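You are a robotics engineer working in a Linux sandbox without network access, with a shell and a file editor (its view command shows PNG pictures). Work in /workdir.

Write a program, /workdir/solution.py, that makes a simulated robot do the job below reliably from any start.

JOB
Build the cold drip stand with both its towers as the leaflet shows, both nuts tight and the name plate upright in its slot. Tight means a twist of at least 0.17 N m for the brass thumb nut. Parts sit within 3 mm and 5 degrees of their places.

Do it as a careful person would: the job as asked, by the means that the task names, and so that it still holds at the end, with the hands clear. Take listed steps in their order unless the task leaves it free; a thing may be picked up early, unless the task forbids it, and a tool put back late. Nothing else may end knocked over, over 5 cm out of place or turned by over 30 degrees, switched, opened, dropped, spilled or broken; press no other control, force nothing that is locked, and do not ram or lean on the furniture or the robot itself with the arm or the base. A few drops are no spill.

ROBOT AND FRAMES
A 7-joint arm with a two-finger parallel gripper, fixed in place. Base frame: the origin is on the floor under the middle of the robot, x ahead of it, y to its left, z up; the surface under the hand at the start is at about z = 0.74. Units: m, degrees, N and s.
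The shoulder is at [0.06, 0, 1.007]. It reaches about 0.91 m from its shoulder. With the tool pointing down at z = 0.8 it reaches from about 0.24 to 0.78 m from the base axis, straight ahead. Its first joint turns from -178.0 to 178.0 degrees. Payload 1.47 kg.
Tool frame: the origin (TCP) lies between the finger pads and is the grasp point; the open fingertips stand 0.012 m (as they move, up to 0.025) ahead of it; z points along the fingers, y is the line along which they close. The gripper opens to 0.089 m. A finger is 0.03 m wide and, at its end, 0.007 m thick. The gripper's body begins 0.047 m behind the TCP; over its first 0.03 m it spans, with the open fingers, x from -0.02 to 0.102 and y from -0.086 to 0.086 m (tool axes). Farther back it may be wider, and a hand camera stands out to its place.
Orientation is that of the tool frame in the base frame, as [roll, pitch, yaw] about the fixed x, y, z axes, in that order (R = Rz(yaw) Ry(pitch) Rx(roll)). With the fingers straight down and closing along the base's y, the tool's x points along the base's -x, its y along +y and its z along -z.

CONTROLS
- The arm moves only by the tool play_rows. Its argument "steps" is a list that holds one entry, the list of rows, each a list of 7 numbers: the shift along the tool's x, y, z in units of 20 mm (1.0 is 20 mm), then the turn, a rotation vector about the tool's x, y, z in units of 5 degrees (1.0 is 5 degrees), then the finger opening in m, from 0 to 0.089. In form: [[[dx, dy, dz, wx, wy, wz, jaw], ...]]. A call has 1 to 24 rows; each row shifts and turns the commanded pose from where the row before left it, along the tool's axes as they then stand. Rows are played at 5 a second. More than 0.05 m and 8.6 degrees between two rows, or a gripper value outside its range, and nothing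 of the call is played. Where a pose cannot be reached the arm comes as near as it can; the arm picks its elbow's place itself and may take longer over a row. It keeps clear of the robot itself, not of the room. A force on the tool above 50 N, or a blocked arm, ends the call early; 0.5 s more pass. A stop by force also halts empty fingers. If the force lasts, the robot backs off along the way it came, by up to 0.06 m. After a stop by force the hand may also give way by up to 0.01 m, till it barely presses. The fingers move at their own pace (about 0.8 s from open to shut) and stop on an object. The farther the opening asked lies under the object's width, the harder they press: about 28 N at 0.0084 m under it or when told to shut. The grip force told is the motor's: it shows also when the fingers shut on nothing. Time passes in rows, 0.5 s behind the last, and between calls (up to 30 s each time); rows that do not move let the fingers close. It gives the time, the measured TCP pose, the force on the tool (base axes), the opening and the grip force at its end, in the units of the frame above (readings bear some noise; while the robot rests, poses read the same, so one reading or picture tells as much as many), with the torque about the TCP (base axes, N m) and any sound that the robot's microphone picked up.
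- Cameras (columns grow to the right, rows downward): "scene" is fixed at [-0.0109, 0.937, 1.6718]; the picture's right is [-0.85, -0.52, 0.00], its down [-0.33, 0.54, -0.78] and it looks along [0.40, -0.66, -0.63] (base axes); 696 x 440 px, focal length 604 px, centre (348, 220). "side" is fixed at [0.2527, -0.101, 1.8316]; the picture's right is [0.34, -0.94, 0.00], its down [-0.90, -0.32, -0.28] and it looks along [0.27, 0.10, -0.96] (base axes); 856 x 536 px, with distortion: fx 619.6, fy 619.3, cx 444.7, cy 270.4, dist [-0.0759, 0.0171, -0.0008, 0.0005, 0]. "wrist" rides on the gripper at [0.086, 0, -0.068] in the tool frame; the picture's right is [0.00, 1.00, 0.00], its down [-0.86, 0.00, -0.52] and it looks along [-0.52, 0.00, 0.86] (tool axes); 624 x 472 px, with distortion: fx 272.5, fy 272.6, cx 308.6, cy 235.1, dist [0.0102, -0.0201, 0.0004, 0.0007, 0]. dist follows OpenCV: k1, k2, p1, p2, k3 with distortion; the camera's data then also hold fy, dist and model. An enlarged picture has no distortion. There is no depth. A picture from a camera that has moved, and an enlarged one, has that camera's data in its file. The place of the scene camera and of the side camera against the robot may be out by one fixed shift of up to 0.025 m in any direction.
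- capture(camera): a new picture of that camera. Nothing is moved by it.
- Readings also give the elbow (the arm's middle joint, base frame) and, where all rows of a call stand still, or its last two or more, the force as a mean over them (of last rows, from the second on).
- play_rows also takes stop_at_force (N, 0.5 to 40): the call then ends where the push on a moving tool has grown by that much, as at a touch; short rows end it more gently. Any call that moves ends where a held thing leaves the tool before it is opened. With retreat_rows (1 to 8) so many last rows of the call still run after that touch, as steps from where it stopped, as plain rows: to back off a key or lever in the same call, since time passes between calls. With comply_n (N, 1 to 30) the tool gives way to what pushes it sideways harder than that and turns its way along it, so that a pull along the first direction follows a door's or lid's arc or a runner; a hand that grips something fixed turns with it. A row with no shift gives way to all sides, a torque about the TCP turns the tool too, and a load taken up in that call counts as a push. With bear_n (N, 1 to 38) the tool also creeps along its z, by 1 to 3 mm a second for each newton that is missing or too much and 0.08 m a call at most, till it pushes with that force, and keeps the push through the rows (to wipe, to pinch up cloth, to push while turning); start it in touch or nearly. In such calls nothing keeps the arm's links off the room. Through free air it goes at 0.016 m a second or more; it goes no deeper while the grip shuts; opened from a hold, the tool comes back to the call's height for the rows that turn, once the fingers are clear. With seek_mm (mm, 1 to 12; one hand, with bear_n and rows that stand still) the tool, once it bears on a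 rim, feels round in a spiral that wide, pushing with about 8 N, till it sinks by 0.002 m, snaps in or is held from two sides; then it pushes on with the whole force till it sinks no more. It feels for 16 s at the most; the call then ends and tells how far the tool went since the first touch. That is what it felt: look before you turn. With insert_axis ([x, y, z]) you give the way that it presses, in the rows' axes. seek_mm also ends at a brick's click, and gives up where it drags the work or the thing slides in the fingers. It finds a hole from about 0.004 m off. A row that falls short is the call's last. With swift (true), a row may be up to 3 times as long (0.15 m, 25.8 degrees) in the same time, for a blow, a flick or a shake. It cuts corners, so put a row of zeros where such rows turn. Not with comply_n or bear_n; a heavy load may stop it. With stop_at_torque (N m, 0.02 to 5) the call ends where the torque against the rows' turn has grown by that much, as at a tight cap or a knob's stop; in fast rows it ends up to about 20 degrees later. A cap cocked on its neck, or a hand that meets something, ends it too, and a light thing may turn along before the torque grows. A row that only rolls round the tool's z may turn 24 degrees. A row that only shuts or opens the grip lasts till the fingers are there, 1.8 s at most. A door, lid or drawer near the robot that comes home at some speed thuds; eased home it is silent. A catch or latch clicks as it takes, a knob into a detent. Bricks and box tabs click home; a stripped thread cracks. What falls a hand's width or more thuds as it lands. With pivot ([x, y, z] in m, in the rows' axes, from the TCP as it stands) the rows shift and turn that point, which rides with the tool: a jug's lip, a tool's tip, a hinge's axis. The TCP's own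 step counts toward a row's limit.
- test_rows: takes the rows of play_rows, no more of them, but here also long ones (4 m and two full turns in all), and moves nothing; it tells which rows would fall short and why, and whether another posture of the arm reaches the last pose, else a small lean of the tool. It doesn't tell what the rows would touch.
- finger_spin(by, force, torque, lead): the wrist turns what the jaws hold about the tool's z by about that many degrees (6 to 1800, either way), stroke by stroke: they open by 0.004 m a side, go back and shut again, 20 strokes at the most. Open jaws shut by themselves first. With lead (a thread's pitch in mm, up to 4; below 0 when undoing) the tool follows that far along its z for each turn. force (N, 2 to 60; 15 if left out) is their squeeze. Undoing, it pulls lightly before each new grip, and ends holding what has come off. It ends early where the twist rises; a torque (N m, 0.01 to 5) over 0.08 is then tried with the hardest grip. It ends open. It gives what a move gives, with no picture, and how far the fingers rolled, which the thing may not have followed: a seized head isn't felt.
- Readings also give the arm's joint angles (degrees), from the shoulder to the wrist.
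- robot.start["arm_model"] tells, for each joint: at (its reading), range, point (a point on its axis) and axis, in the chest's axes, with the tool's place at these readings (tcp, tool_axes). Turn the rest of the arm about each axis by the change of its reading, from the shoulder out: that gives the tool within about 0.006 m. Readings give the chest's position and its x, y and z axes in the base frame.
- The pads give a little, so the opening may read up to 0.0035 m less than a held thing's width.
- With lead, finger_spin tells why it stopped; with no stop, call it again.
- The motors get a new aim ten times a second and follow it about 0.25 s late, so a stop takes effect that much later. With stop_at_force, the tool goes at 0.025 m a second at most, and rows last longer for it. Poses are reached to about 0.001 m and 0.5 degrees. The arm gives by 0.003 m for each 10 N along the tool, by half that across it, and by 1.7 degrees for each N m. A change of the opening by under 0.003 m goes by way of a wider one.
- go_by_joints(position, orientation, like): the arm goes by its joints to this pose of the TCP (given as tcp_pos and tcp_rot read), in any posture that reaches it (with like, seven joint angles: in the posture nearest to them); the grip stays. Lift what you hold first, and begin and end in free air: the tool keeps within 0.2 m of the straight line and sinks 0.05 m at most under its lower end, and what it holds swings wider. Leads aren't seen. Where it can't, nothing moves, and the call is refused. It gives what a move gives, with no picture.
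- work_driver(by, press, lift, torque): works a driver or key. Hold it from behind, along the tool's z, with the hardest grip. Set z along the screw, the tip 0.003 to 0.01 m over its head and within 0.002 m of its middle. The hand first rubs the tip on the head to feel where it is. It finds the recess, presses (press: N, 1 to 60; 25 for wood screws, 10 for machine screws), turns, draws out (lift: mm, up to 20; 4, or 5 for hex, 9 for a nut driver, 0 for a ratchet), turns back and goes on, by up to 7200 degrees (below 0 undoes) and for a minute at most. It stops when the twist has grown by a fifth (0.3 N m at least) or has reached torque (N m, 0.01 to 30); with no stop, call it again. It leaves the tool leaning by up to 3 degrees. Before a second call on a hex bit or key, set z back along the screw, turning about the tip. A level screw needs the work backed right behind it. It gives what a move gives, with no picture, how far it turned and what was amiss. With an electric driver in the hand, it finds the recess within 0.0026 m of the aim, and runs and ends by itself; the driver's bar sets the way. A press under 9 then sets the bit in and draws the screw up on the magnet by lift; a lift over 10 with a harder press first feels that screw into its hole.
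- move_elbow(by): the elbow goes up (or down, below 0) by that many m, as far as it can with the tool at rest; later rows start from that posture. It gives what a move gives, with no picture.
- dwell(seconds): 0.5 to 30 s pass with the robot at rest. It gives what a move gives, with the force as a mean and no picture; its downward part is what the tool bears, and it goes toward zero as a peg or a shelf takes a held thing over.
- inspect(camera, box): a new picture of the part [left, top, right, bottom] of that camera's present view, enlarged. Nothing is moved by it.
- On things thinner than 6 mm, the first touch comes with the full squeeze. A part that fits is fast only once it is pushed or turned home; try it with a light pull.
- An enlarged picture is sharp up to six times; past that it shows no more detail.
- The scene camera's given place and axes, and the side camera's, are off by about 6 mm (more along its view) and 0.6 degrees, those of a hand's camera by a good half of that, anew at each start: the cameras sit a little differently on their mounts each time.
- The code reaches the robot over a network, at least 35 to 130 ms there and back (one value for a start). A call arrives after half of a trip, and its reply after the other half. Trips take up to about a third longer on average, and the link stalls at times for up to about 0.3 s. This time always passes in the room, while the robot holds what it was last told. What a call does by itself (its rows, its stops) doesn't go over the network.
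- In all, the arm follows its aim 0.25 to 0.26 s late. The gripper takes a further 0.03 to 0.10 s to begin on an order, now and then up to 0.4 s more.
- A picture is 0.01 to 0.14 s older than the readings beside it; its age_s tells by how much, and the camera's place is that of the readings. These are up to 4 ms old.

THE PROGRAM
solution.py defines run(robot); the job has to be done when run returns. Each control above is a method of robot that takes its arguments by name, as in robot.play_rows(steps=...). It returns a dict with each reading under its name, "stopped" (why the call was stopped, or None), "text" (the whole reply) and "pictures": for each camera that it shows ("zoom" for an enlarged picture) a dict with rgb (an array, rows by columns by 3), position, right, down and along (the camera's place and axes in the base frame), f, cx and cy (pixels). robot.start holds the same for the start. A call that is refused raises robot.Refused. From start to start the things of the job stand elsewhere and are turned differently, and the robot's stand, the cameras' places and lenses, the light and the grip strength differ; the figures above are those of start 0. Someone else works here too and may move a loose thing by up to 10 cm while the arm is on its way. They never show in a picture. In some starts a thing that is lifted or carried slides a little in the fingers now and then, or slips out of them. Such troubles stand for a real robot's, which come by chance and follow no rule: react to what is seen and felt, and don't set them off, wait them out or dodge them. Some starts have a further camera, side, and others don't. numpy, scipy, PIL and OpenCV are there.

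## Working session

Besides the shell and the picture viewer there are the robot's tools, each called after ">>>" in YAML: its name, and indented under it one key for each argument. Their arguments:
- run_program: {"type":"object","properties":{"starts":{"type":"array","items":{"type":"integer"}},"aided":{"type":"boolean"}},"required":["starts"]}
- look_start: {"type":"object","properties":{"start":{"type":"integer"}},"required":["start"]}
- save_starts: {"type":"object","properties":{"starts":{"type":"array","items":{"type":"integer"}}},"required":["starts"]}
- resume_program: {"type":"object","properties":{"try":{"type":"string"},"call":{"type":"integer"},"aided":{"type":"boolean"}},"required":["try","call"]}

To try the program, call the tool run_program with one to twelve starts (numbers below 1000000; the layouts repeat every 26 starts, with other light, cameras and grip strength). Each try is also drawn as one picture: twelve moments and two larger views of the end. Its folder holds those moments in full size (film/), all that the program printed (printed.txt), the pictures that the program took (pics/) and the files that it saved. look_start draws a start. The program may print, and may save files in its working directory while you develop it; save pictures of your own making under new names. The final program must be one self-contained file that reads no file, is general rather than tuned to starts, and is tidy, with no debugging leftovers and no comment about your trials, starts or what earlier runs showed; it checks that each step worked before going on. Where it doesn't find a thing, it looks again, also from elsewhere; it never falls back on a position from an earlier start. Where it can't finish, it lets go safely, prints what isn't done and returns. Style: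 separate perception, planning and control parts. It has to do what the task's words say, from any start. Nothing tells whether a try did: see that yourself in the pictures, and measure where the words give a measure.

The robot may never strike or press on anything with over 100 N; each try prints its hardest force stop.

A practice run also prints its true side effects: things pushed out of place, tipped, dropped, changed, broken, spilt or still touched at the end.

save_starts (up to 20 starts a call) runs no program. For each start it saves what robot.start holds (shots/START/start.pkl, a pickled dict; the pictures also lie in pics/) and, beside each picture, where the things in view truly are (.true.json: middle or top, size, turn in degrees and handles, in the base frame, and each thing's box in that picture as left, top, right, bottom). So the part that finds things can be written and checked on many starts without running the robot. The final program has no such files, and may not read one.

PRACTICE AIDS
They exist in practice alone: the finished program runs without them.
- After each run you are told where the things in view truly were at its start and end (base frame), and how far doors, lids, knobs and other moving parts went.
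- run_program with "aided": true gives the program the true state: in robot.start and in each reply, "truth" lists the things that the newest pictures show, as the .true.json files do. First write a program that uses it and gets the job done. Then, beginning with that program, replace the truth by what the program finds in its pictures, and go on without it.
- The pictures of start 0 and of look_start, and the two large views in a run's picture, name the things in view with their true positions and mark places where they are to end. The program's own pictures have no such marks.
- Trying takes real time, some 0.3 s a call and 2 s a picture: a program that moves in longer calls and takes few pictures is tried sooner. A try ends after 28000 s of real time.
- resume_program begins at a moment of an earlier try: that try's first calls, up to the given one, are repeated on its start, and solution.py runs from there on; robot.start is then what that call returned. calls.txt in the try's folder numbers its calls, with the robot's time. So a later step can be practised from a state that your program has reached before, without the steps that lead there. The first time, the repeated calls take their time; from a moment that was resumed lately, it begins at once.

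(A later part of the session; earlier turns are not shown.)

View /workdir/runs/039_start142/film.png

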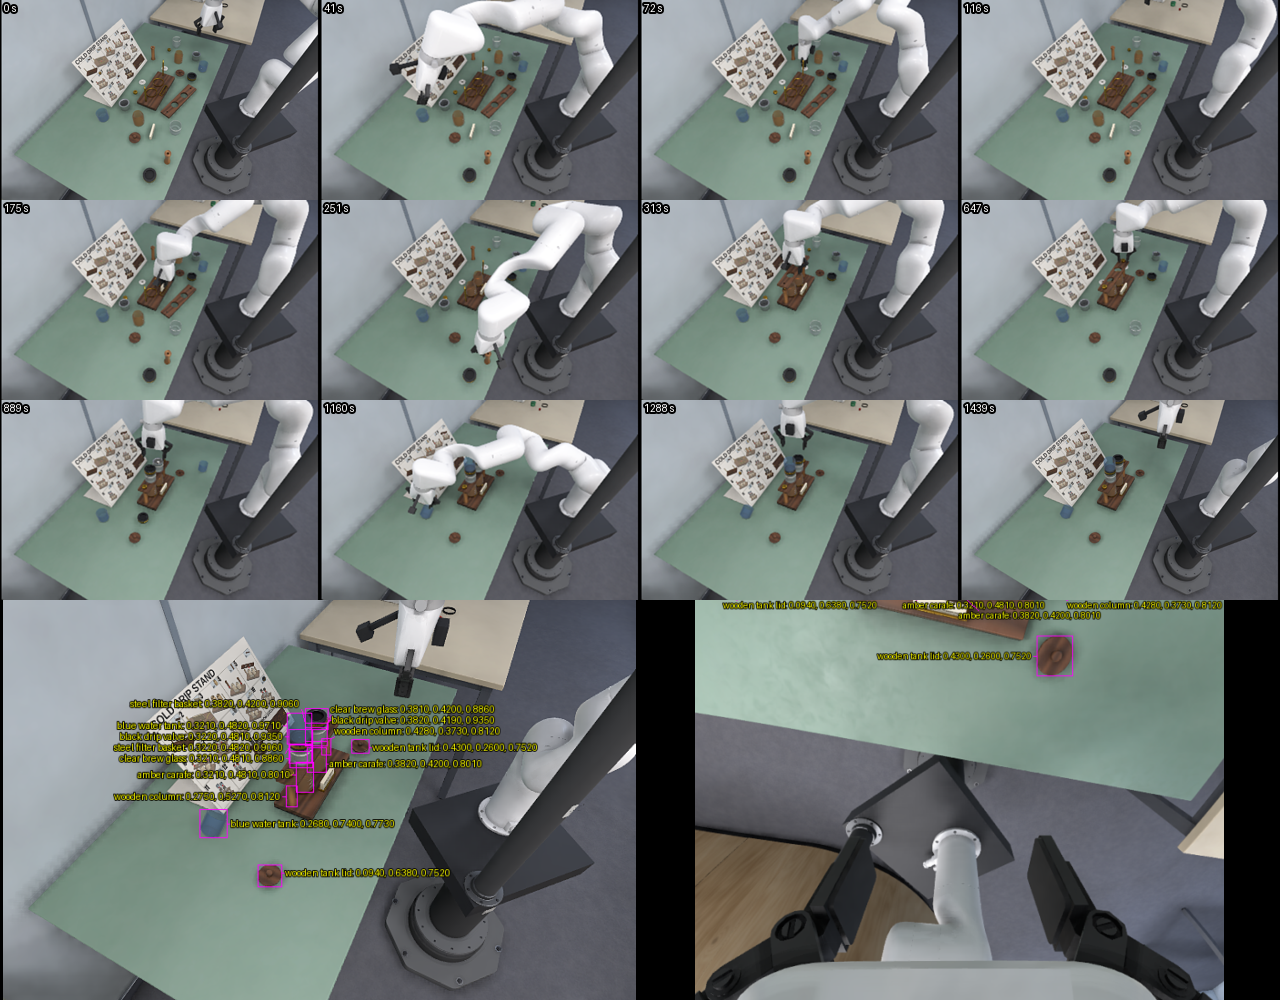

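```bash
cd /workdir; sed -n 1,544p src/b_perception.py | grep -v "# DEV"
```

```text
# ======================================================================================
# Perception
# ======================================================================================

MAP_STEP = 0.00125
FAINT_EDGE = 0.02       # a slope of the log colour, per pixel, that counts as half an edge


def log_colours(rgb):
    return np.log(rgb.astype(np.float32) + 12)


def greenness(colours):
    return colours[..., 1] - (colours[..., 0] + colours[..., 2]) / 2


def sample(image, pixels):
    flat = pixels.reshape(-1, 2).astype(np.float32)
    grid = np.resize(flat, (len(flat) // 1024 + 1, 1024, 2))
    values = cv2.remap(image, grid, None, cv2.INTER_LINEAR, borderMode=cv2.BORDER_CONSTANT)
    return values.reshape(-1, *image.shape[2:])[:len(flat)].reshape(pixels.shape[:-1] + image.shape[2:])


def edge_field(colours):
    """Per pixel a vector at twice the angle of the colour's slope, 0 to 1 long with its strength."""
    dx, dy = cv2.Sobel(colours, -1, 1, 0, scale=1 / 8), cv2.Sobel(colours, -1, 0, 1, scale=1 / 8)
    xx, yy, xy = (np.einsum("ijk,ijk->ij", a, b) for a, b in ((dx, dx), (dy, dy), (dx, dy)))
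    return np.dstack([xx - yy, 2 * xy]) / (xx + yy + FAINT_EDGE ** 2)[..., None]


@dataclass
class Mount:
    """How the hand camera differs from its data: shift, turn (radians) and focal length (share)."""
    error: np.ndarray = field(default_factory=lambda: np.zeros(7))


class View:
    """An undistorted picture of the hand camera."""

    def __init__(self, picture, tool, opening, mount):
        self.tool, self.mount = tool, mount
        self.axes = np.stack([picture["right"], picture["down"], picture["along"]], 1)
        self.focal, self.centre = picture["f"], np.array([picture["cx"], picture["cy"]]) - 0.5
        self.colours = cv2.GaussianBlur(log_colours(picture["rgb"]), (0, 0), 0.7)
        self.edges = edge_field(self.colours)
        self.free = np.ones(self.colours.shape[:2], np.float32)
        self.free[:3] = self.free[-3:] = self.free[:, :3] = self.free[:, -3:] = 0
        for box in finger_boxes(opening):
            for points in np.split(corners([box]), 2):
                self.hide(carried(tool, points))
        green = (greenness(self.colours) > 0.07) & (self.free > 0)
        self.table_colour = np.median(self.colours[green if green.any() else ~green], 0)

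    def camera(self):
        error = self.mount.error
        position = self.tool[:3, 3] + self.axes @ (CAMERA_AT @ CAMERA_AXES + error[:3])
        return position, self.axes @ Rotation.from_rotvec(error[3:6]).as_matrix(), self.focal * (1 + error[6])

    def project(self, points):
        position, axes, focal = self.camera()
        local = (points - position) @ axes
        return local[..., :2] / np.maximum(local[..., 2:], 1e-3) * focal + self.centre

    def trace(self, outline, pose, shifts=0.0):
        """Points, pixels, normals in the picture, and visibility of an outline at a pose."""
        edge = outline(carried(np.linalg.inv(pose), self.camera()[0]))
        points = carried(pose, edge[:, 0])
        along = self.project(points + 1e-4 * edge[:, 1] @ pose[:3, :3].T) - self.project(points)
        normals = along[:, ::-1] * (1, -1) / (np.linalg.norm(along, axis=1, keepdims=True) + 1e-9)
        pixels = self.project(points + shifts)
        return edge[:, 0], pixels, normals, sample(self.free, pixels) > 0.99

    def hide(self, points):
        """Leaves out of the picture what the hull of the points covers."""
        pixels = np.clip(self.project(points), -20000, 20000).round().astype(np.int32)
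        cv2.fillConvexPoly(self.free, cv2.convexHull(pixels), 0)

    def without(self, parts, leaflet=None):
        view = copy(self)
        view.free = self.free.copy()
        for part in parts:
            view.hide(part.points)
        if leaflet is not None:
            view.hide_leaflet(leaflet)
        view.free = cv2.erode(view.free, np.ones((5, 5)))
        return view

    def blurred(self):
        view = copy(self)
        view.edges = cv2.GaussianBlur(self.edges, (0, 0), 2.0)
        return view

    def hide_leaflet(self, leaflet):
        position, axes, focal = self.camera()
        rows, columns = self.free.shape
        pixels = lattice(np.arange(rows), np.arange(columns))[:, ::-1]
        rays = np.c_[(pixels - self.centre) / focal, np.ones(len(pixels))] @ axes.T @ leaflet[:3, :3]
        origin = carried(np.linalg.inv(leaflet), position)
        for slope in (np.array([0, *LEAFLET_TOP]), np.array([0, LEAFLET_DEPTH, 0])):
            normal, length = np.cross((1, 0, 0), slope), np.linalg.norm(slope)
            distance = -(origin @ normal) / (rays @ normal + 1e-12)
            hits = origin + distance[:, None] * rays
            covered = ((distance > 0) & (np.abs(hits[:, 0]) < LEAFLET_HALF_WIDTH + 0.006)
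                       & (np.abs(hits @ slope / length - length / 2) < length / 2 + 0.006))
            self.free[covered.reshape(rows, columns)] = 0


def table_round(points, green):
    """The frame and the size of the rectangle round the largest green area in a lattice of points."""
    labels, _ = ndimage.label(ndimage.binary_opening(green, np.ones((3, 3))))
    largest = labels.ravel() == 1 + np.bincount(labels.ravel(), minlength=2)[1:].argmax()
    centre, size, yaw = cv2.minAreaRect(points[largest, :2].astype(np.float32))
    yaw += 90 * (size[0] < size[1])
    return facing_robot(frame((*centre, TABLE_Z), yaw)), (max(size), min(size))


def find_table(picture):
    """The table's rough frame and size, from a fixed camera's picture."""
    xs, ys = spaced(-0.5, 1.4, 0.005), spaced(-1.25, 1.25, 0.005)
    points = lattice(xs, ys, [TABLE_Z])
    local = (points - picture["position"]) @ np.stack([picture["right"], picture["down"], picture["along"]], 1)
    pixels = local[:, :2] / np.maximum(local[:, 2:], 1e-3) * picture["f"] + (picture["cx"], picture["cy"])
    return table_round(points, greenness(sample(log_colours(picture["rgb"]), pixels)).reshape(len(xs), -1) > 0.075)


def facing_robot(pose):
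    """The pose, turned by half a turn if its y points toward the robot."""
    return pose if pose[:2, 1] @ (pose[:2, 3] - SHOULDER[:2]) > 0 else pose @ frame(yaw=180)


class TableMap:
    """The views of an area of the table, redrawn from straight above at any height."""

    def __init__(self, views, origin, size):
        self.views, self.origin = views, origin
        self.xs, self.ys = (np.arange(-extent / 2, extent / 2, MAP_STEP) for extent in size)

    def points(self, height):
        return carried(self.origin, lattice(self.xs, self.ys, [height])).astype(np.float32)

    def layers(self, height):
        points = self.points(height)
        for view in self.views:
            pixels = view.project(points).astype(np.float32).reshape(len(self.xs), -1, 2)
            colours, free = (cv2.remap(image, pixels, None, cv2.INTER_LINEAR) for image in (view.colours, view.free))
            yield view, colours, cv2.erode(free, np.ones((3, 3))) > 0.99

    def edges(self, height):
        total, count = 0, 0.5
        for _, colours, free in self.layers(height):
            total, count = total + edge_field(colours) * free[..., None], count + free
        return (-total[..., 0] + 1j * total[..., 1]) / count

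    def matches(self, image, points, weights_at, yaws, count):
        """The best poses for weighted points on the image."""
        shape = [fft.next_fast_len(n + int(np.abs(points).max() / MAP_STEP) + 8) for n in image.shape]
        image = ndimage.gaussian_filter(image.astype(np.complex64), 0.6)
        spectrum = fft.fft2(image, shape)
        best, best_yaw = np.full(image.shape, -np.inf), np.zeros(image.shape)
        for yaw in yaws:
            cells = np.round(carried(frame(yaw=yaw), points)[:, :2] / MAP_STEP).astype(int)
            kernel = np.zeros(shape, np.complex64)
            np.add.at(kernel, tuple(cells.T), weights_at(yaw))
            score = fft.ifft2(spectrum * fft.fft2(kernel).conj()).real[:image.shape[0], :image.shape[1]]
            best_yaw[score > best] = yaw
            best = np.maximum(best, score)
        peaks = np.argwhere((best == ndimage.maximum_filter(best, 11)) & (best > 1e-3))
        peaks = peaks[np.argsort(-best[tuple(peaks.T)])[:count]]
        return [self.origin @ frame((self.xs[i], self.ys[j], 0), best_yaw[i, j]) for i, j in peaks]

    def candidates(self, kind, count):
        points, tangents = kind.top[:, 0], kind.top[:, 1]
        doubled = -(tangents[:, 0] + 1j * tangents[:, 1]) ** 2 / len(points)
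        step = np.degrees(2 * MAP_STEP / np.abs(points[:, 0]).mean())
        yaws = [0] if kind.is_round else np.arange(0, 180, step)
        return self.matches(self.edges(points[0, 2]), points,
                            lambda yaw: doubled * np.exp(2j * np.radians(yaw)), yaws, count)

    def ground(self):
        """Where the views show the table's green, and where they show anything."""
        green = seen = False
        for view, colours, free in self.layers(0.0):
            green = green | (free & (greenness(colours) > 0.6 * greenness(view.table_colour)))
            seen = seen | free
        return green, seen

    def table(self):
        return table_round(self.points(0.0), self.ground()[0])

    def leaflet(self):
        """The leaflet's frame, in the middle of its lower edge: paper behind it, none before or beside."""
        green, seen = self.ground()
        points = lattice(spaced(-0.24, 0.24, 0.004) + 0.002, spaced(-0.03, 0.03, 0.004), [0])
        inside = (np.abs(points[:, 0]) < LEAFLET_HALF_WIDTH) & (points[:, 1] > 0)
        found = self.matches(seen & ~green, points, lambda _: 2.0 * inside - 1, spaced(-30, 30, 1.5), 1)
        return found[0] if found else None

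    def patches(self, scene, kind, count):
        """The middles of the areas that differ most from the table in hue, at the size of a kind."""
        height = min(kind.size[1:]) / 2
        total, weight = 0, 0.3
        for view, colours, free in self.layers(height):
            hue = np.std(colours - view.table_colour, axis=2)
            total, weight = total + np.clip(hue / 0.025 - 0.5, 0, 1) * free, weight + free
        points = self.points(height)
        odd = total / weight * scene.on_table(points, 0.01).reshape(total.shape)
        odd = ndimage.gaussian_filter(odd, max(kind.size) / 3 / MAP_STEP, mode="constant")
        peaks = np.flatnonzero((odd == ndimage.maximum_filter(odd, 31)) & (odd > 0.08))
        return points[peaks[np.argsort(-odd.ravel()[peaks])[:count]]]


def map_of(views, scene):
    for view in views:
        view.hide_leaflet(scene.leaflet)
    return TableMap(views, scene.table, scene.table_size)


def agreement(views, outline, pose, shifts=np.zeros((1, 3)), least_shown=0.3):
    """How well the pictures show an outline at a pose, up to 1, for each shift of the pose.

    For a full score, the shares of the outline that are in the views have to add up to the least shown.
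    """
    total, count, least = 0, 0, 1
    for view in views:
        points, pixels, normals, shown = view.trace(outline, pose, shifts[:, None])
        vectors = sample(view.edges, pixels)
        x, y = normals.T
        total += ((vectors[..., 0] * (x * x - y * y) + vectors[..., 1] * 2 * x * y) * shown).sum(1)
        count, least = count + shown.sum(1), max(least, least_shown * len(points))
    return total / np.maximum(count, least)


def best_of(found):
    """The pair with the highest score."""
    return max(found, key=lambda item: item[0], default=(0, None))


def best_shift(views, outline, pose, search, step):
    """The score and the pose at which the outline agrees best, within a level search distance."""
    steps = spaced(-search, search, step)
    shifts = lattice(steps, steps, [0])
    scores = agreement(views, outline, pose, shifts)
    return scores.max(), shifted(pose, shifts[scores.argmax()])


def colours_at(views, points, pose):
    """Red, blue and light of the points that show, as log ratios against the table's colour."""
    found = [np.zeros((0, 3))]
    for view in views:
        pixels = view.project(carried(pose, points))
        shown = sample(view.free, pixels) > 0.99
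        if shown.mean() > 0.3:
            found.append(sample(view.colours, pixels)[shown] - view.table_colour)
    red, green, blue = np.concatenate(found).T
    return np.stack([red - green, blue - green, green], 1)


def colour_misfit(views, kind, pose):
    """How far the colours at a pose, glare aside, are from those of the kind; about 1 is usual for it."""
    misfits = []
    for points, red, blue, light in kind.colours:
        seen = colours_at(views, points, pose)
        glare = seen[:, 2] > light + 0.45
        seen = seen[~glare] if 4 * glare.sum() < 3 * len(seen) else seen
        hue_spread = 0.03 + 0.2 * np.hypot(red, blue)
        misfits.append(np.linalg.norm((np.median(seen, 0) - (red, blue, light)) / (hue_spread, hue_spread, 0.3))
                       if len(seen) else 9.0)
    return np.mean(misfits)


def refine(views, outline, arrange, spread, reaches):
    """Fits the values that arrange turns into a pose, so that the outline lies on edges in the views.

    The values start at zero, and spread tells how far they are expected to stray from it.
    """
    def nearest_edges(view, pose, reach):
        points, pixels, normals, shown = view.trace(outline, pose)
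        scale = view.focal / np.linalg.norm(pose[:3, 3] - view.camera()[0])
        offsets = spaced(-1, 1, 0.04) * max(2.0, reach * scale)
        line = pixels[:, None] + normals[:, None] * offsets[:, None]
        step = 0.6 * normals[:, None]
        slope = np.linalg.norm(sample(view.colours, line + step) - sample(view.colours, line - step), axis=2)
        strength = np.sqrt(slope) * (1 - 0.5 * (offsets / offsets[-1]) ** 2)
        peak = (slope >= np.roll(slope, 1, 1)) & (slope > np.roll(slope, -1, 1))
        peak[:, [0, -1]] = False
        pick = np.arange(len(points)), (strength * peak).argmax(1)
        keep = shown & peak[pick] & (slope[pick] > FAINT_EDGE)
        return points[keep], line[pick][keep], normals[keep] / max(1.0, reach * scale / 4)

    values = np.zeros(len(spread))
    for reach in reaches:
        targets = [nearest_edges(view, arrange(values * spread), reach) for view in views]

        def misfit(trial):
            pose = arrange(trial * spread)
            errors = np.concatenate([((view.project(carried(pose, points)) - pixels) * normals).sum(1)
                                     for view, (points, pixels, normals) in zip(views, targets)])
            return np.r_[np.arcsinh(2 * errors) / 2, trial]

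        values = least_squares(misfit, values, x_scale="jac", max_nfev=12).x
    return arrange(values * spread)


def settle(views, outline, kind, pose, search):
    """The best pose within the search distance of a pose, at the same height and tilt."""
    pose = best_shift(views, outline, pose, search, 0.0007)[1]
    turns = not kind.is_round or Part(kind, pose).has_fallen
    attitude = shifted(pose, -pose[:3, 3])
    return refine(views, outline, lambda v: frame(pose[:3, 3] + (*v[:2], 0), v[2] * turns) @ attitude,
                  (0.003, 0.003, 3), (0.003, 0.002, 0.001, 0.0007) if turns else (0.001, 0.0007))


def fit_stand(views, scene, mount):
    """The stand's pose, fitted to the views. While the stand is bare, the mount is fitted with it."""
    if scene.built:
        return settle([view.without(scene.built_parts()) for view in views], BASE.outline, BASE, scene.stand, 0.004)
    before = mount.error.copy()

    def arrange(values):
        mount.error = before + values[3:]
        return scene.stand @ frame((*values[:2], 0), values[2])

    return refine(views, BASE.outline, arrange, (0.01, 0.01, 3, 0.003, 0.003, 0.01, 0.006, 0.006, 0.006, 0.002),
                  (0.008, 0.006, 0.004, 0.003, 0.002, 0.0015, 0.001, 0.001))


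def shows_base(view, scene):
    return best_shift([view.without(scene.built_parts())], BASE.outline, scene.stand, 0.0015, 0.0005)[0] > 0.4


def rated(views, kind, pose):
    """A rough pose improved a little, and how much it looks like a part of the kind, up to 1."""
    score, pose = best_shift(views, kind.outline, pose, 0.0015, 0.00075)
    return score - 0.04 * max(0.0, colour_misfit(views, kind, pose) ** 2 - 1), pose


def find_stand(table_map, scene):
    """The stand's pose, with what is built on it, or None."""
    found = []
    for pose in table_map.candidates(BASE, 3):
        turned = pose @ frame((0, 2 * BASE_MIDDLE_Y, 0), 180)
        for stand in (pose, turned):
            views = [view.without(replace(scene, stand=stand).built_parts()) for view in table_map.views]
            found.append(rated(views, BASE, settle(views, BASE.outline, BASE, stand, 0.002)))
    score, pose = best_of(found)
    return pose if score > 0.4 else None


def find_parts(table_map, scene):
    """The missing parts that stand upright on the table, each with its score."""
    wanted, found, parts = scene.missing(), [], {}
    for kind in set(wanted):
        for pose in table_map.candidates(kind, 24):
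            if scene.base().gap_to(pose[:3, 3]) > 0.001:
                score, pose = rated(table_map.views, kind, pose)
                found.append((score, Part(kind, pose)))
    for score, part in sorted(found, key=lambda item: -item[0]):
        if (score > 0.4 and part.kind in wanted
                and all(other.gap_to(np.r_[part.points, [part.middle]]).min() > -0.004
                        for other in scene.loose + list(parts))):
            wanted.remove(part.kind)
            parts[part] = score
    return parts


def resting_attitudes(kind):
    """The ways in which a part may rest by itself, as a list of headings for each."""
    if kind.is_round:
        return [[frame(yaw=yaw, pitch=tilt) for yaw in range(0, 360, 6 if tilt % 180 else 360)]
                for tilt in {kind.rest_tilt(tilt) for tilt in range(0, 181, 3)}]
    if kind is SHELF:
        return [[frame(yaw=yaw) for yaw in range(0, 180, 2)]]
    return [[frame(yaw=yaw, roll=roll) for yaw in range(0, 180, 5)] for roll in (0, 90)]


def propped_attitudes(kind):
    """The ways in which a part may lean on something."""
    if kind.is_round:
        angles = [(yaw, tilt, 0) for tilt in range(10, 180, 10)
                  for yaw in spaced(0, 360, 10 / np.sin(np.radians(tilt)))[1:]]
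    elif kind is SHELF:
        angles = lattice(range(0, 180, 3), spaced(-24, 24, 6), spaced(-40, 40, 20))
    else:
        angles = lattice(range(0, 180, 8), spaced(-40, 40, 10), range(0, 180, 20))
    return [frame((0, 0, 0), *turns) for turns in angles]


def hue_misfit(views, part):
    """How far the hue all over a part is from that of its kind; about 1 is usual for it."""
    seen, (_, red, blue, _) = colours_at(views, part.kind.surface, part.pose), part.kind.colours[0]
    return np.hypot(*(np.median(seen, 0)[:2] - (red, blue))) / (0.05 + 0.2 * np.hypot(red, blue)) if len(seen) else 9.0


def fit_freely(views, kind, pose):
    """The score and the part for a rough pose that is fitted with no tilt or height held."""
    middle = frame((0, 0, kind.height / 2))

    def arrange(values):
        turn = frame((0, 0, 0), 0 if kind.is_round else values[5], *values[3:5])
        return shifted(pose @ middle @ turn @ np.linalg.inv(middle), values[:3])

    part = Part(kind, refine(views, kind.contour, arrange, (0.003, 0.003, 0.001, 5, 5, 5),
                             (0.003, 0.002, 0.0015, 0.001)))
    sunk = max(0.0, TABLE_Z - 0.0015 - part.bottom)
    doubt = 40 * sunk + 0.04 * max(0.0, hue_misfit(views, part) ** 2 - 1)
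    return agreement(views, kind.contour, part.pose, least_shown=1.5)[0] - doubt, part


def text_up(views, part):
    """The name plate with its frame turned so that the bold line of its text is in its upper half."""
    contrast = np.zeros(2)
    for view in views:
        eye = carried(np.linalg.inv(part.pose), view.camera()[0])
        points = lattice(spaced(-0.028, 0.028, 0.0015), [np.copysign(0.005, eye[1])], (0.007, 0.009, 0.024, 0.026))
        light = sample(view.colours, view.project(carried(part.pose, points))).mean(1).reshape(-1, 2, 2)
        contrast += (abs(eye[1]) / np.linalg.norm(eye)) ** 3 * np.abs(np.diff(light, axis=0)).mean((0, 2))
    is_up = contrast[0] < contrast[1] * (1 if part.has_fallen else 2)
    return part if is_up else part.flipped()


def fits_near(views, kind, site, attitudes, count):
    """Scores and parts for the attitudes that fit best near a site, with their lowest points at its level."""
    steps = spaced(-0.03, 0.03, 0.002)
    shifts, rough = lattice(steps, steps, [0]), []
    soft, stride = [view.blurred() for view in views], max(2, len(kind.creases) // 100)
    for attitude in attitudes:
        part = Part(kind, attitude)
        pose = shifted(attitude, np.subtract(site, (*part.middle[:2], part.bottom)))
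        scores = agreement(soft, lambda eye: kind.contour(eye)[::stride], pose, shifts, least_shown=1.5)
        rough.append((scores.max(), shifted(pose, shifts[scores.argmax()])))
    return [fit_freely(views, kind, pose) for _, pose in sorted(rough, key=lambda item: -item[0])[:count]]


def find_resting(views, scene, kind, site):
    """The score and the part that fit best near a site, where the part rests by itself on the site's level."""
    higher = [part for part in scene.known() if part.top > site[2] + 0.002]
    views = [view.without(higher, scene.leaflet) for view in views]
    found = []
    for headings in resting_attitudes(kind):
        for score, part in fits_near(views, kind, site, headings, 6):
            rest = part.settled(site[2])
            rests = np.linalg.norm(turn_between(part.pose, rest.pose)) < 9 and part.bottom < site[2] + 0.003
            if scene.gap_round(part) > -0.006:
                found.append((score, rest if rests else part))
    return best_of(found)


def find_propped(views, scene, kind, site):
    """The score and the part that fit best near a site, where the part leans on something."""
    if np.linalg.norm(scene.points() - site, axis=1).min() > 0.03 + max(kind.size) / 2:
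        return 0, None
    views = [view.without(scene.built_parts() + scene.loose) for view in views]
    return best_of((score - 0.04, part) for score, part in fits_near(views, kind, site, propped_attitudes(kind), 20)
                   if abs(scene.gap_round(part)) < 0.006)


def identify(views, scene, kind, site):
    """The score and the part that fit best near a site: on the table, on a board, or leaning on something."""
    x, y, _ = site
    levels = [TABLE_Z] + [board.top for board in scene.boards() if board.gap_to((x, y, board.top)) < 0.01]
    found = [find_resting(views, scene, kind, (x, y, level)) for level in levels]
    if best_of(found)[0] < 0.75:
        found.append(find_propped(views, scene, kind, (x, y, TABLE_Z)))
    score, part = best_of(found)
    if score > 0 and kind is PLATE:
        part = text_up(views, part)
    if score > 0 and kind is COLUMN and tilt_of(part.pose) > 100:
        part = part.flipped()
    return score, part


def site_on_boards(views, scene, kind):
    """The middle of what looks most like a part of the kind that rests on the base or the shelf, or None."""
    found = []
    for board in scene.boards():
        length, breadth, height = board.kind.size
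        grid = lattice(*[spaced(0.029 - extent / 2, extent / 2 - 0.029, 0.058) for extent in (length, breadth)],
                       [height])
        for site in carried(board.pose, grid):
            showing = [view for view in views if sample(view.free, view.project(site[None]))[0] > 0.99]
            found += [find_resting(showing[:4], scene, kind, site)] if showing else []
    score, part = best_of(found)
    return part.middle if score > 0.25 else None


def find_landed(views, kind, seat):
    """The part that has come to rest in its seat or a little over it, or None."""
    soft, fits = [view.blurred() for view in views], []
    steps = spaced(-0.008, 0.008, 0.002)
    shifts = lattice(steps, steps, spaced(0, kind.entry - kind.seat + 0.002, 0.002))
    for pitch, roll in ((0, 0), (7, 0), (-7, 0), (0, 10), (0, -10)):
        pose = seat @ frame(pitch=pitch, roll=roll)
        part = fit_freely(views, kind, shifted(pose, shifts[agreement(soft, kind.contour, pose, shifts).argmax()]))[1]
        fits.append(((rated(views, kind, part.pose)[0] + agreement(views, kind.contour, part.pose)[0]) / 2, part))
    score, part = best_of(fits)
    if score < 0.46:
        return None
    top = shifted(seat, part.pose[:3, 3] - seat[:3, 3] + kind.height * (part.pose[:3, 2] - UP))
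    return Part(kind, top) if tilt_of(part.pose) < 6 and kind is not SHELF else part


def locate(view, part):
    """The exact pose of a part in a close view, or None if it isn't about where it was."""
    kind = part.kind
    outline = kind.contour if part.has_fallen else kind.outline
    pose = settle([view], outline, kind, part.pose, 0.008)
    score = agreement([view], outline, pose)[0]
    misfit = 0.0 if part.has_fallen else colour_misfit([view], kind, pose)
    least_score = 0.4 if part.has_fallen else kind.least_score
    return pose if score > least_score and misfit < (4 if score < 0.8 else 8) else None


def hold_in(view, kind, hold):
    """The pose of a held part in the tool frame. It may have slid down and swung since it was gripped."""
    pivot = frame((0, 0, fingertip(kind.width) - kind.bite / 2))
    offsets = lattice(spaced(-0.0015, 0.0015, 0.0003), [0], spaced(-0.004, kind.bite, 0.0004))
    doubts = 0.08 * (offsets[:, 0] / 0.001) ** 2 + 0.05 * np.minimum(np.abs(offsets[:, 2]) / 0.001, 1)
    found = []
    for pitch in spaced(-15, 15, 2.5):
        swung = pivot @ frame(pitch=pitch) @ np.linalg.inv(pivot) @ hold
        scores = agreement([view], kind.outline, view.tool @ swung, offsets @ view.tool[:3, :3].T)
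        scores -= doubts + 0.15 * (pitch != 0)
        found.append((scores.max(), shifted(swung, offsets[scores.argmax()])))
    score, pose = best_of(found)
    return pose


def pose_near(view, kind, seat):
    """The pose of a part that sits within a few mm of its seat, or None if it isn't seen there."""
    level = settle([view], kind.outline, kind, seat, 0.004)
    pivot = frame((0, 0, kind.height))
    pose = refine([view], kind.outline, lambda v: level @ pivot @ frame(v[:3], 0, *v[3:]) @ np.linalg.inv(pivot),
                  (0.002, 0.002, 0.001, 1, 1), (0.0007, 0.0005))
```

```bash
cd /workdir; grep -n "^def " dev/lib.py; sed -n 1,30p dev/lib.py; cat mont.py; cat runs/039_start142/pics/750_zoom.json; cat build.py
```

```text
4:def mkview(s,mount):
7:def truth(st): return [(NAMES[t['name'].split()[-1]],frame((*t['centre'][:2],.74))) for t in json.load(open(f'/workdir/shots/{st%26}/pics/000_side.true.json'))['things']]
8:def start(st): return pickle.load(open(f'/workdir/shots/{st}/start.pkl','rb'))
9:def draw(view,rgb,items,scale=1):
15:def sheet(ims,cols,name='a',w=None):
19:def shots(run):
27:def vw(s,mount=None): return View(s,s['tool'],s['width'],mount or Mount(s['mount']))
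29:def state(run,n):
34:def quiet(f,*a,**k):
38:def plan_view(sc,tools=(),name=None,scale=800):
50:def pv(s):
52:def crops(run,p,n=3,half=.07,lo=0,hi=None):
61:def last_truth(run,name):
65:def near(run,line,n=3):
68:def faces(run,P,lo,hi,n=2,top=.033):
81:def cases(run):
import glob,pickle,json,time,sys
exec(''.join(open(f).read() for f in sorted(glob.glob('/workdir/src/[a-e]_*.py'))))
np.set_printoptions(suppress=True,precision=2,linewidth=190)
def mkview(s,mount):
    r=s['tcp_rot']; return View(s,frame(s['tcp_pos'],r[2],r[1],r[0]),s.get('width',.089),mount)
NAMES=dict(carafe=CARAFE,column=COLUMN,glass=GLASS,basket=BASKET,disc=DISC,valve=VALVE,tank=TANK,lid=LID)
def truth(st): return [(NAMES[t['name'].split()[-1]],frame((*t['centre'][:2],.74))) for t in json.load(open(f'/workdir/shots/{st%26}/pics/000_side.true.json'))['things']]
def start(st): return pickle.load(open(f'/workdir/shots/{st}/start.pkl','rb'))
def draw(view,rgb,items,scale=1):
    im=cv2.resize(rgb,None,fx=scale,fy=scale,interpolation=cv2.INTER_CUBIC) if scale!=1 else rgb.copy()
    for edges,pose,col in items:
        _,px,_,sh=view.trace(edges,pose)
        for u in px[sh]: cv2.circle(im,tuple(np.int32(((u+.5)*scale-.5)*16)),14,col,-1,cv2.LINE_AA,4)
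    return im
def sheet(ims,cols,name='a',w=None):
    w=w or ims[0].shape[1]; h=int(w*ims[0].shape[0]/ims[0].shape[1]); ims=[cv2.resize(i,(w,h),interpolation=cv2.INTER_AREA) for i in ims]
    ims+=[ims[0]*0]*(-len(ims)%cols)
    cv2.imwrite(f'/workdir/pics/{name}.png',np.vstack([np.hstack(ims[i:i+cols]) for i in range(0,len(ims),cols)])[...,::-1])
def shots(run):
    out=[]
    with open(f'/workdir/runs/{run}/shots.pk','rb') as f:
        while True:
            try: s=pickle.load(f)
            except EOFError: break
            s['rgb']=cv2.imdecode(s['png'],1)[...,::-1].copy(); out.append(s)
    return out
def vw(s,mount=None): return View(s,s['tool'],s['width'],mount or Mount(s['mount']))
KINDS={k.name:k for k in LEAFLET_ORDER}
def state(run,n):
    d=pickle.load(open(f'/workdir/runs/{run}/state_{n}.pkl','rb'))
import sys
from PIL import Image
def mont(files,out,cols=2,w=None):
    ims=[Image.open(f).convert('RGB') for f in files]
    if w: ims=[im.resize((w,int(im.height*w/im.width)),Image.LANCZOS) for im in ims]
    W=max(i.width for i in ims);H=max(i.height for i in ims)
    rows=(len(ims)+cols-1)//cols
    M=Image.new('RGB',(W*cols,H*rows))
    for i,im in enumerate(ims): M.paste(im,((i%cols)*W,(i//cols)*H))
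    M.save(out)
if __name__=='__main__':
    out,cols,w=sys.argv[1],int(sys.argv[2]),int(sys.argv[3])
    mont(sys.argv[4:],out,cols,w or None)
{"position": [0.1817, 0.7744, 0.9263], "right": [0.5642, 0.7664, 0.3073], "down": [0.555, -0.6275, 0.546], "along": [0.6113, -0.1375, -0.7793], "f": 470.4, "cx": 310.0, "cy": 190.4, "age_s": 0.031}"""build.py | build.py dev [state=FILE] [extra=FILE] [spin=1]"""
import sys,glob,re
text=''.join(open(f).read() for f in sorted(glob.glob('/workdir/src/[a-e]_*.py')))
opt=dict(a.split('=') for a in sys.argv[2:])
if len(sys.argv)>1 and sys.argv[1]=='dev':
    text+=open('/workdir/dev/hooks.py').read()
    if 'state' in opt:
        text+='DEV_STATE = %r\nDEV_RESUME = %r\n'%([open(f,'rb').read() for f in opt['state'].split(',')],'mishap' if 'state_m' in opt['state'] else 'step')
    if 'stop' in opt: text+='DEV_STOP = [%s]\n'%opt['stop']
    if 'spin' in opt: text+='DEV_SKIP = False\n'
    if 'extra' in opt: text+=open(opt['extra']).read()
else:
    text=''.join(l for l in text.splitlines(True) if not l.rstrip().endswith('# DEV'))
compile(text,'solution.py','exec')
open('/workdir/solution.py','w').write(text)
```

```bash
cd /workdir; ls runs/039_start142/pics/*.png | sed 's/.*\///;s/_zoom.png//' | tail -32 | tr '\n' ' '; grep -c . runs/039_start142/calls.txt; python3 mont.py pics/a.png 3 520 $(ls runs/039_start142/pics/*.png | tail -9)
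```

```text
670 672 674 676 680 682 684 688 690 692 696 698 700 702 707 709 711 713 718 720 722 724 727 729 731 735 737 739 743 745 747 750 700
```

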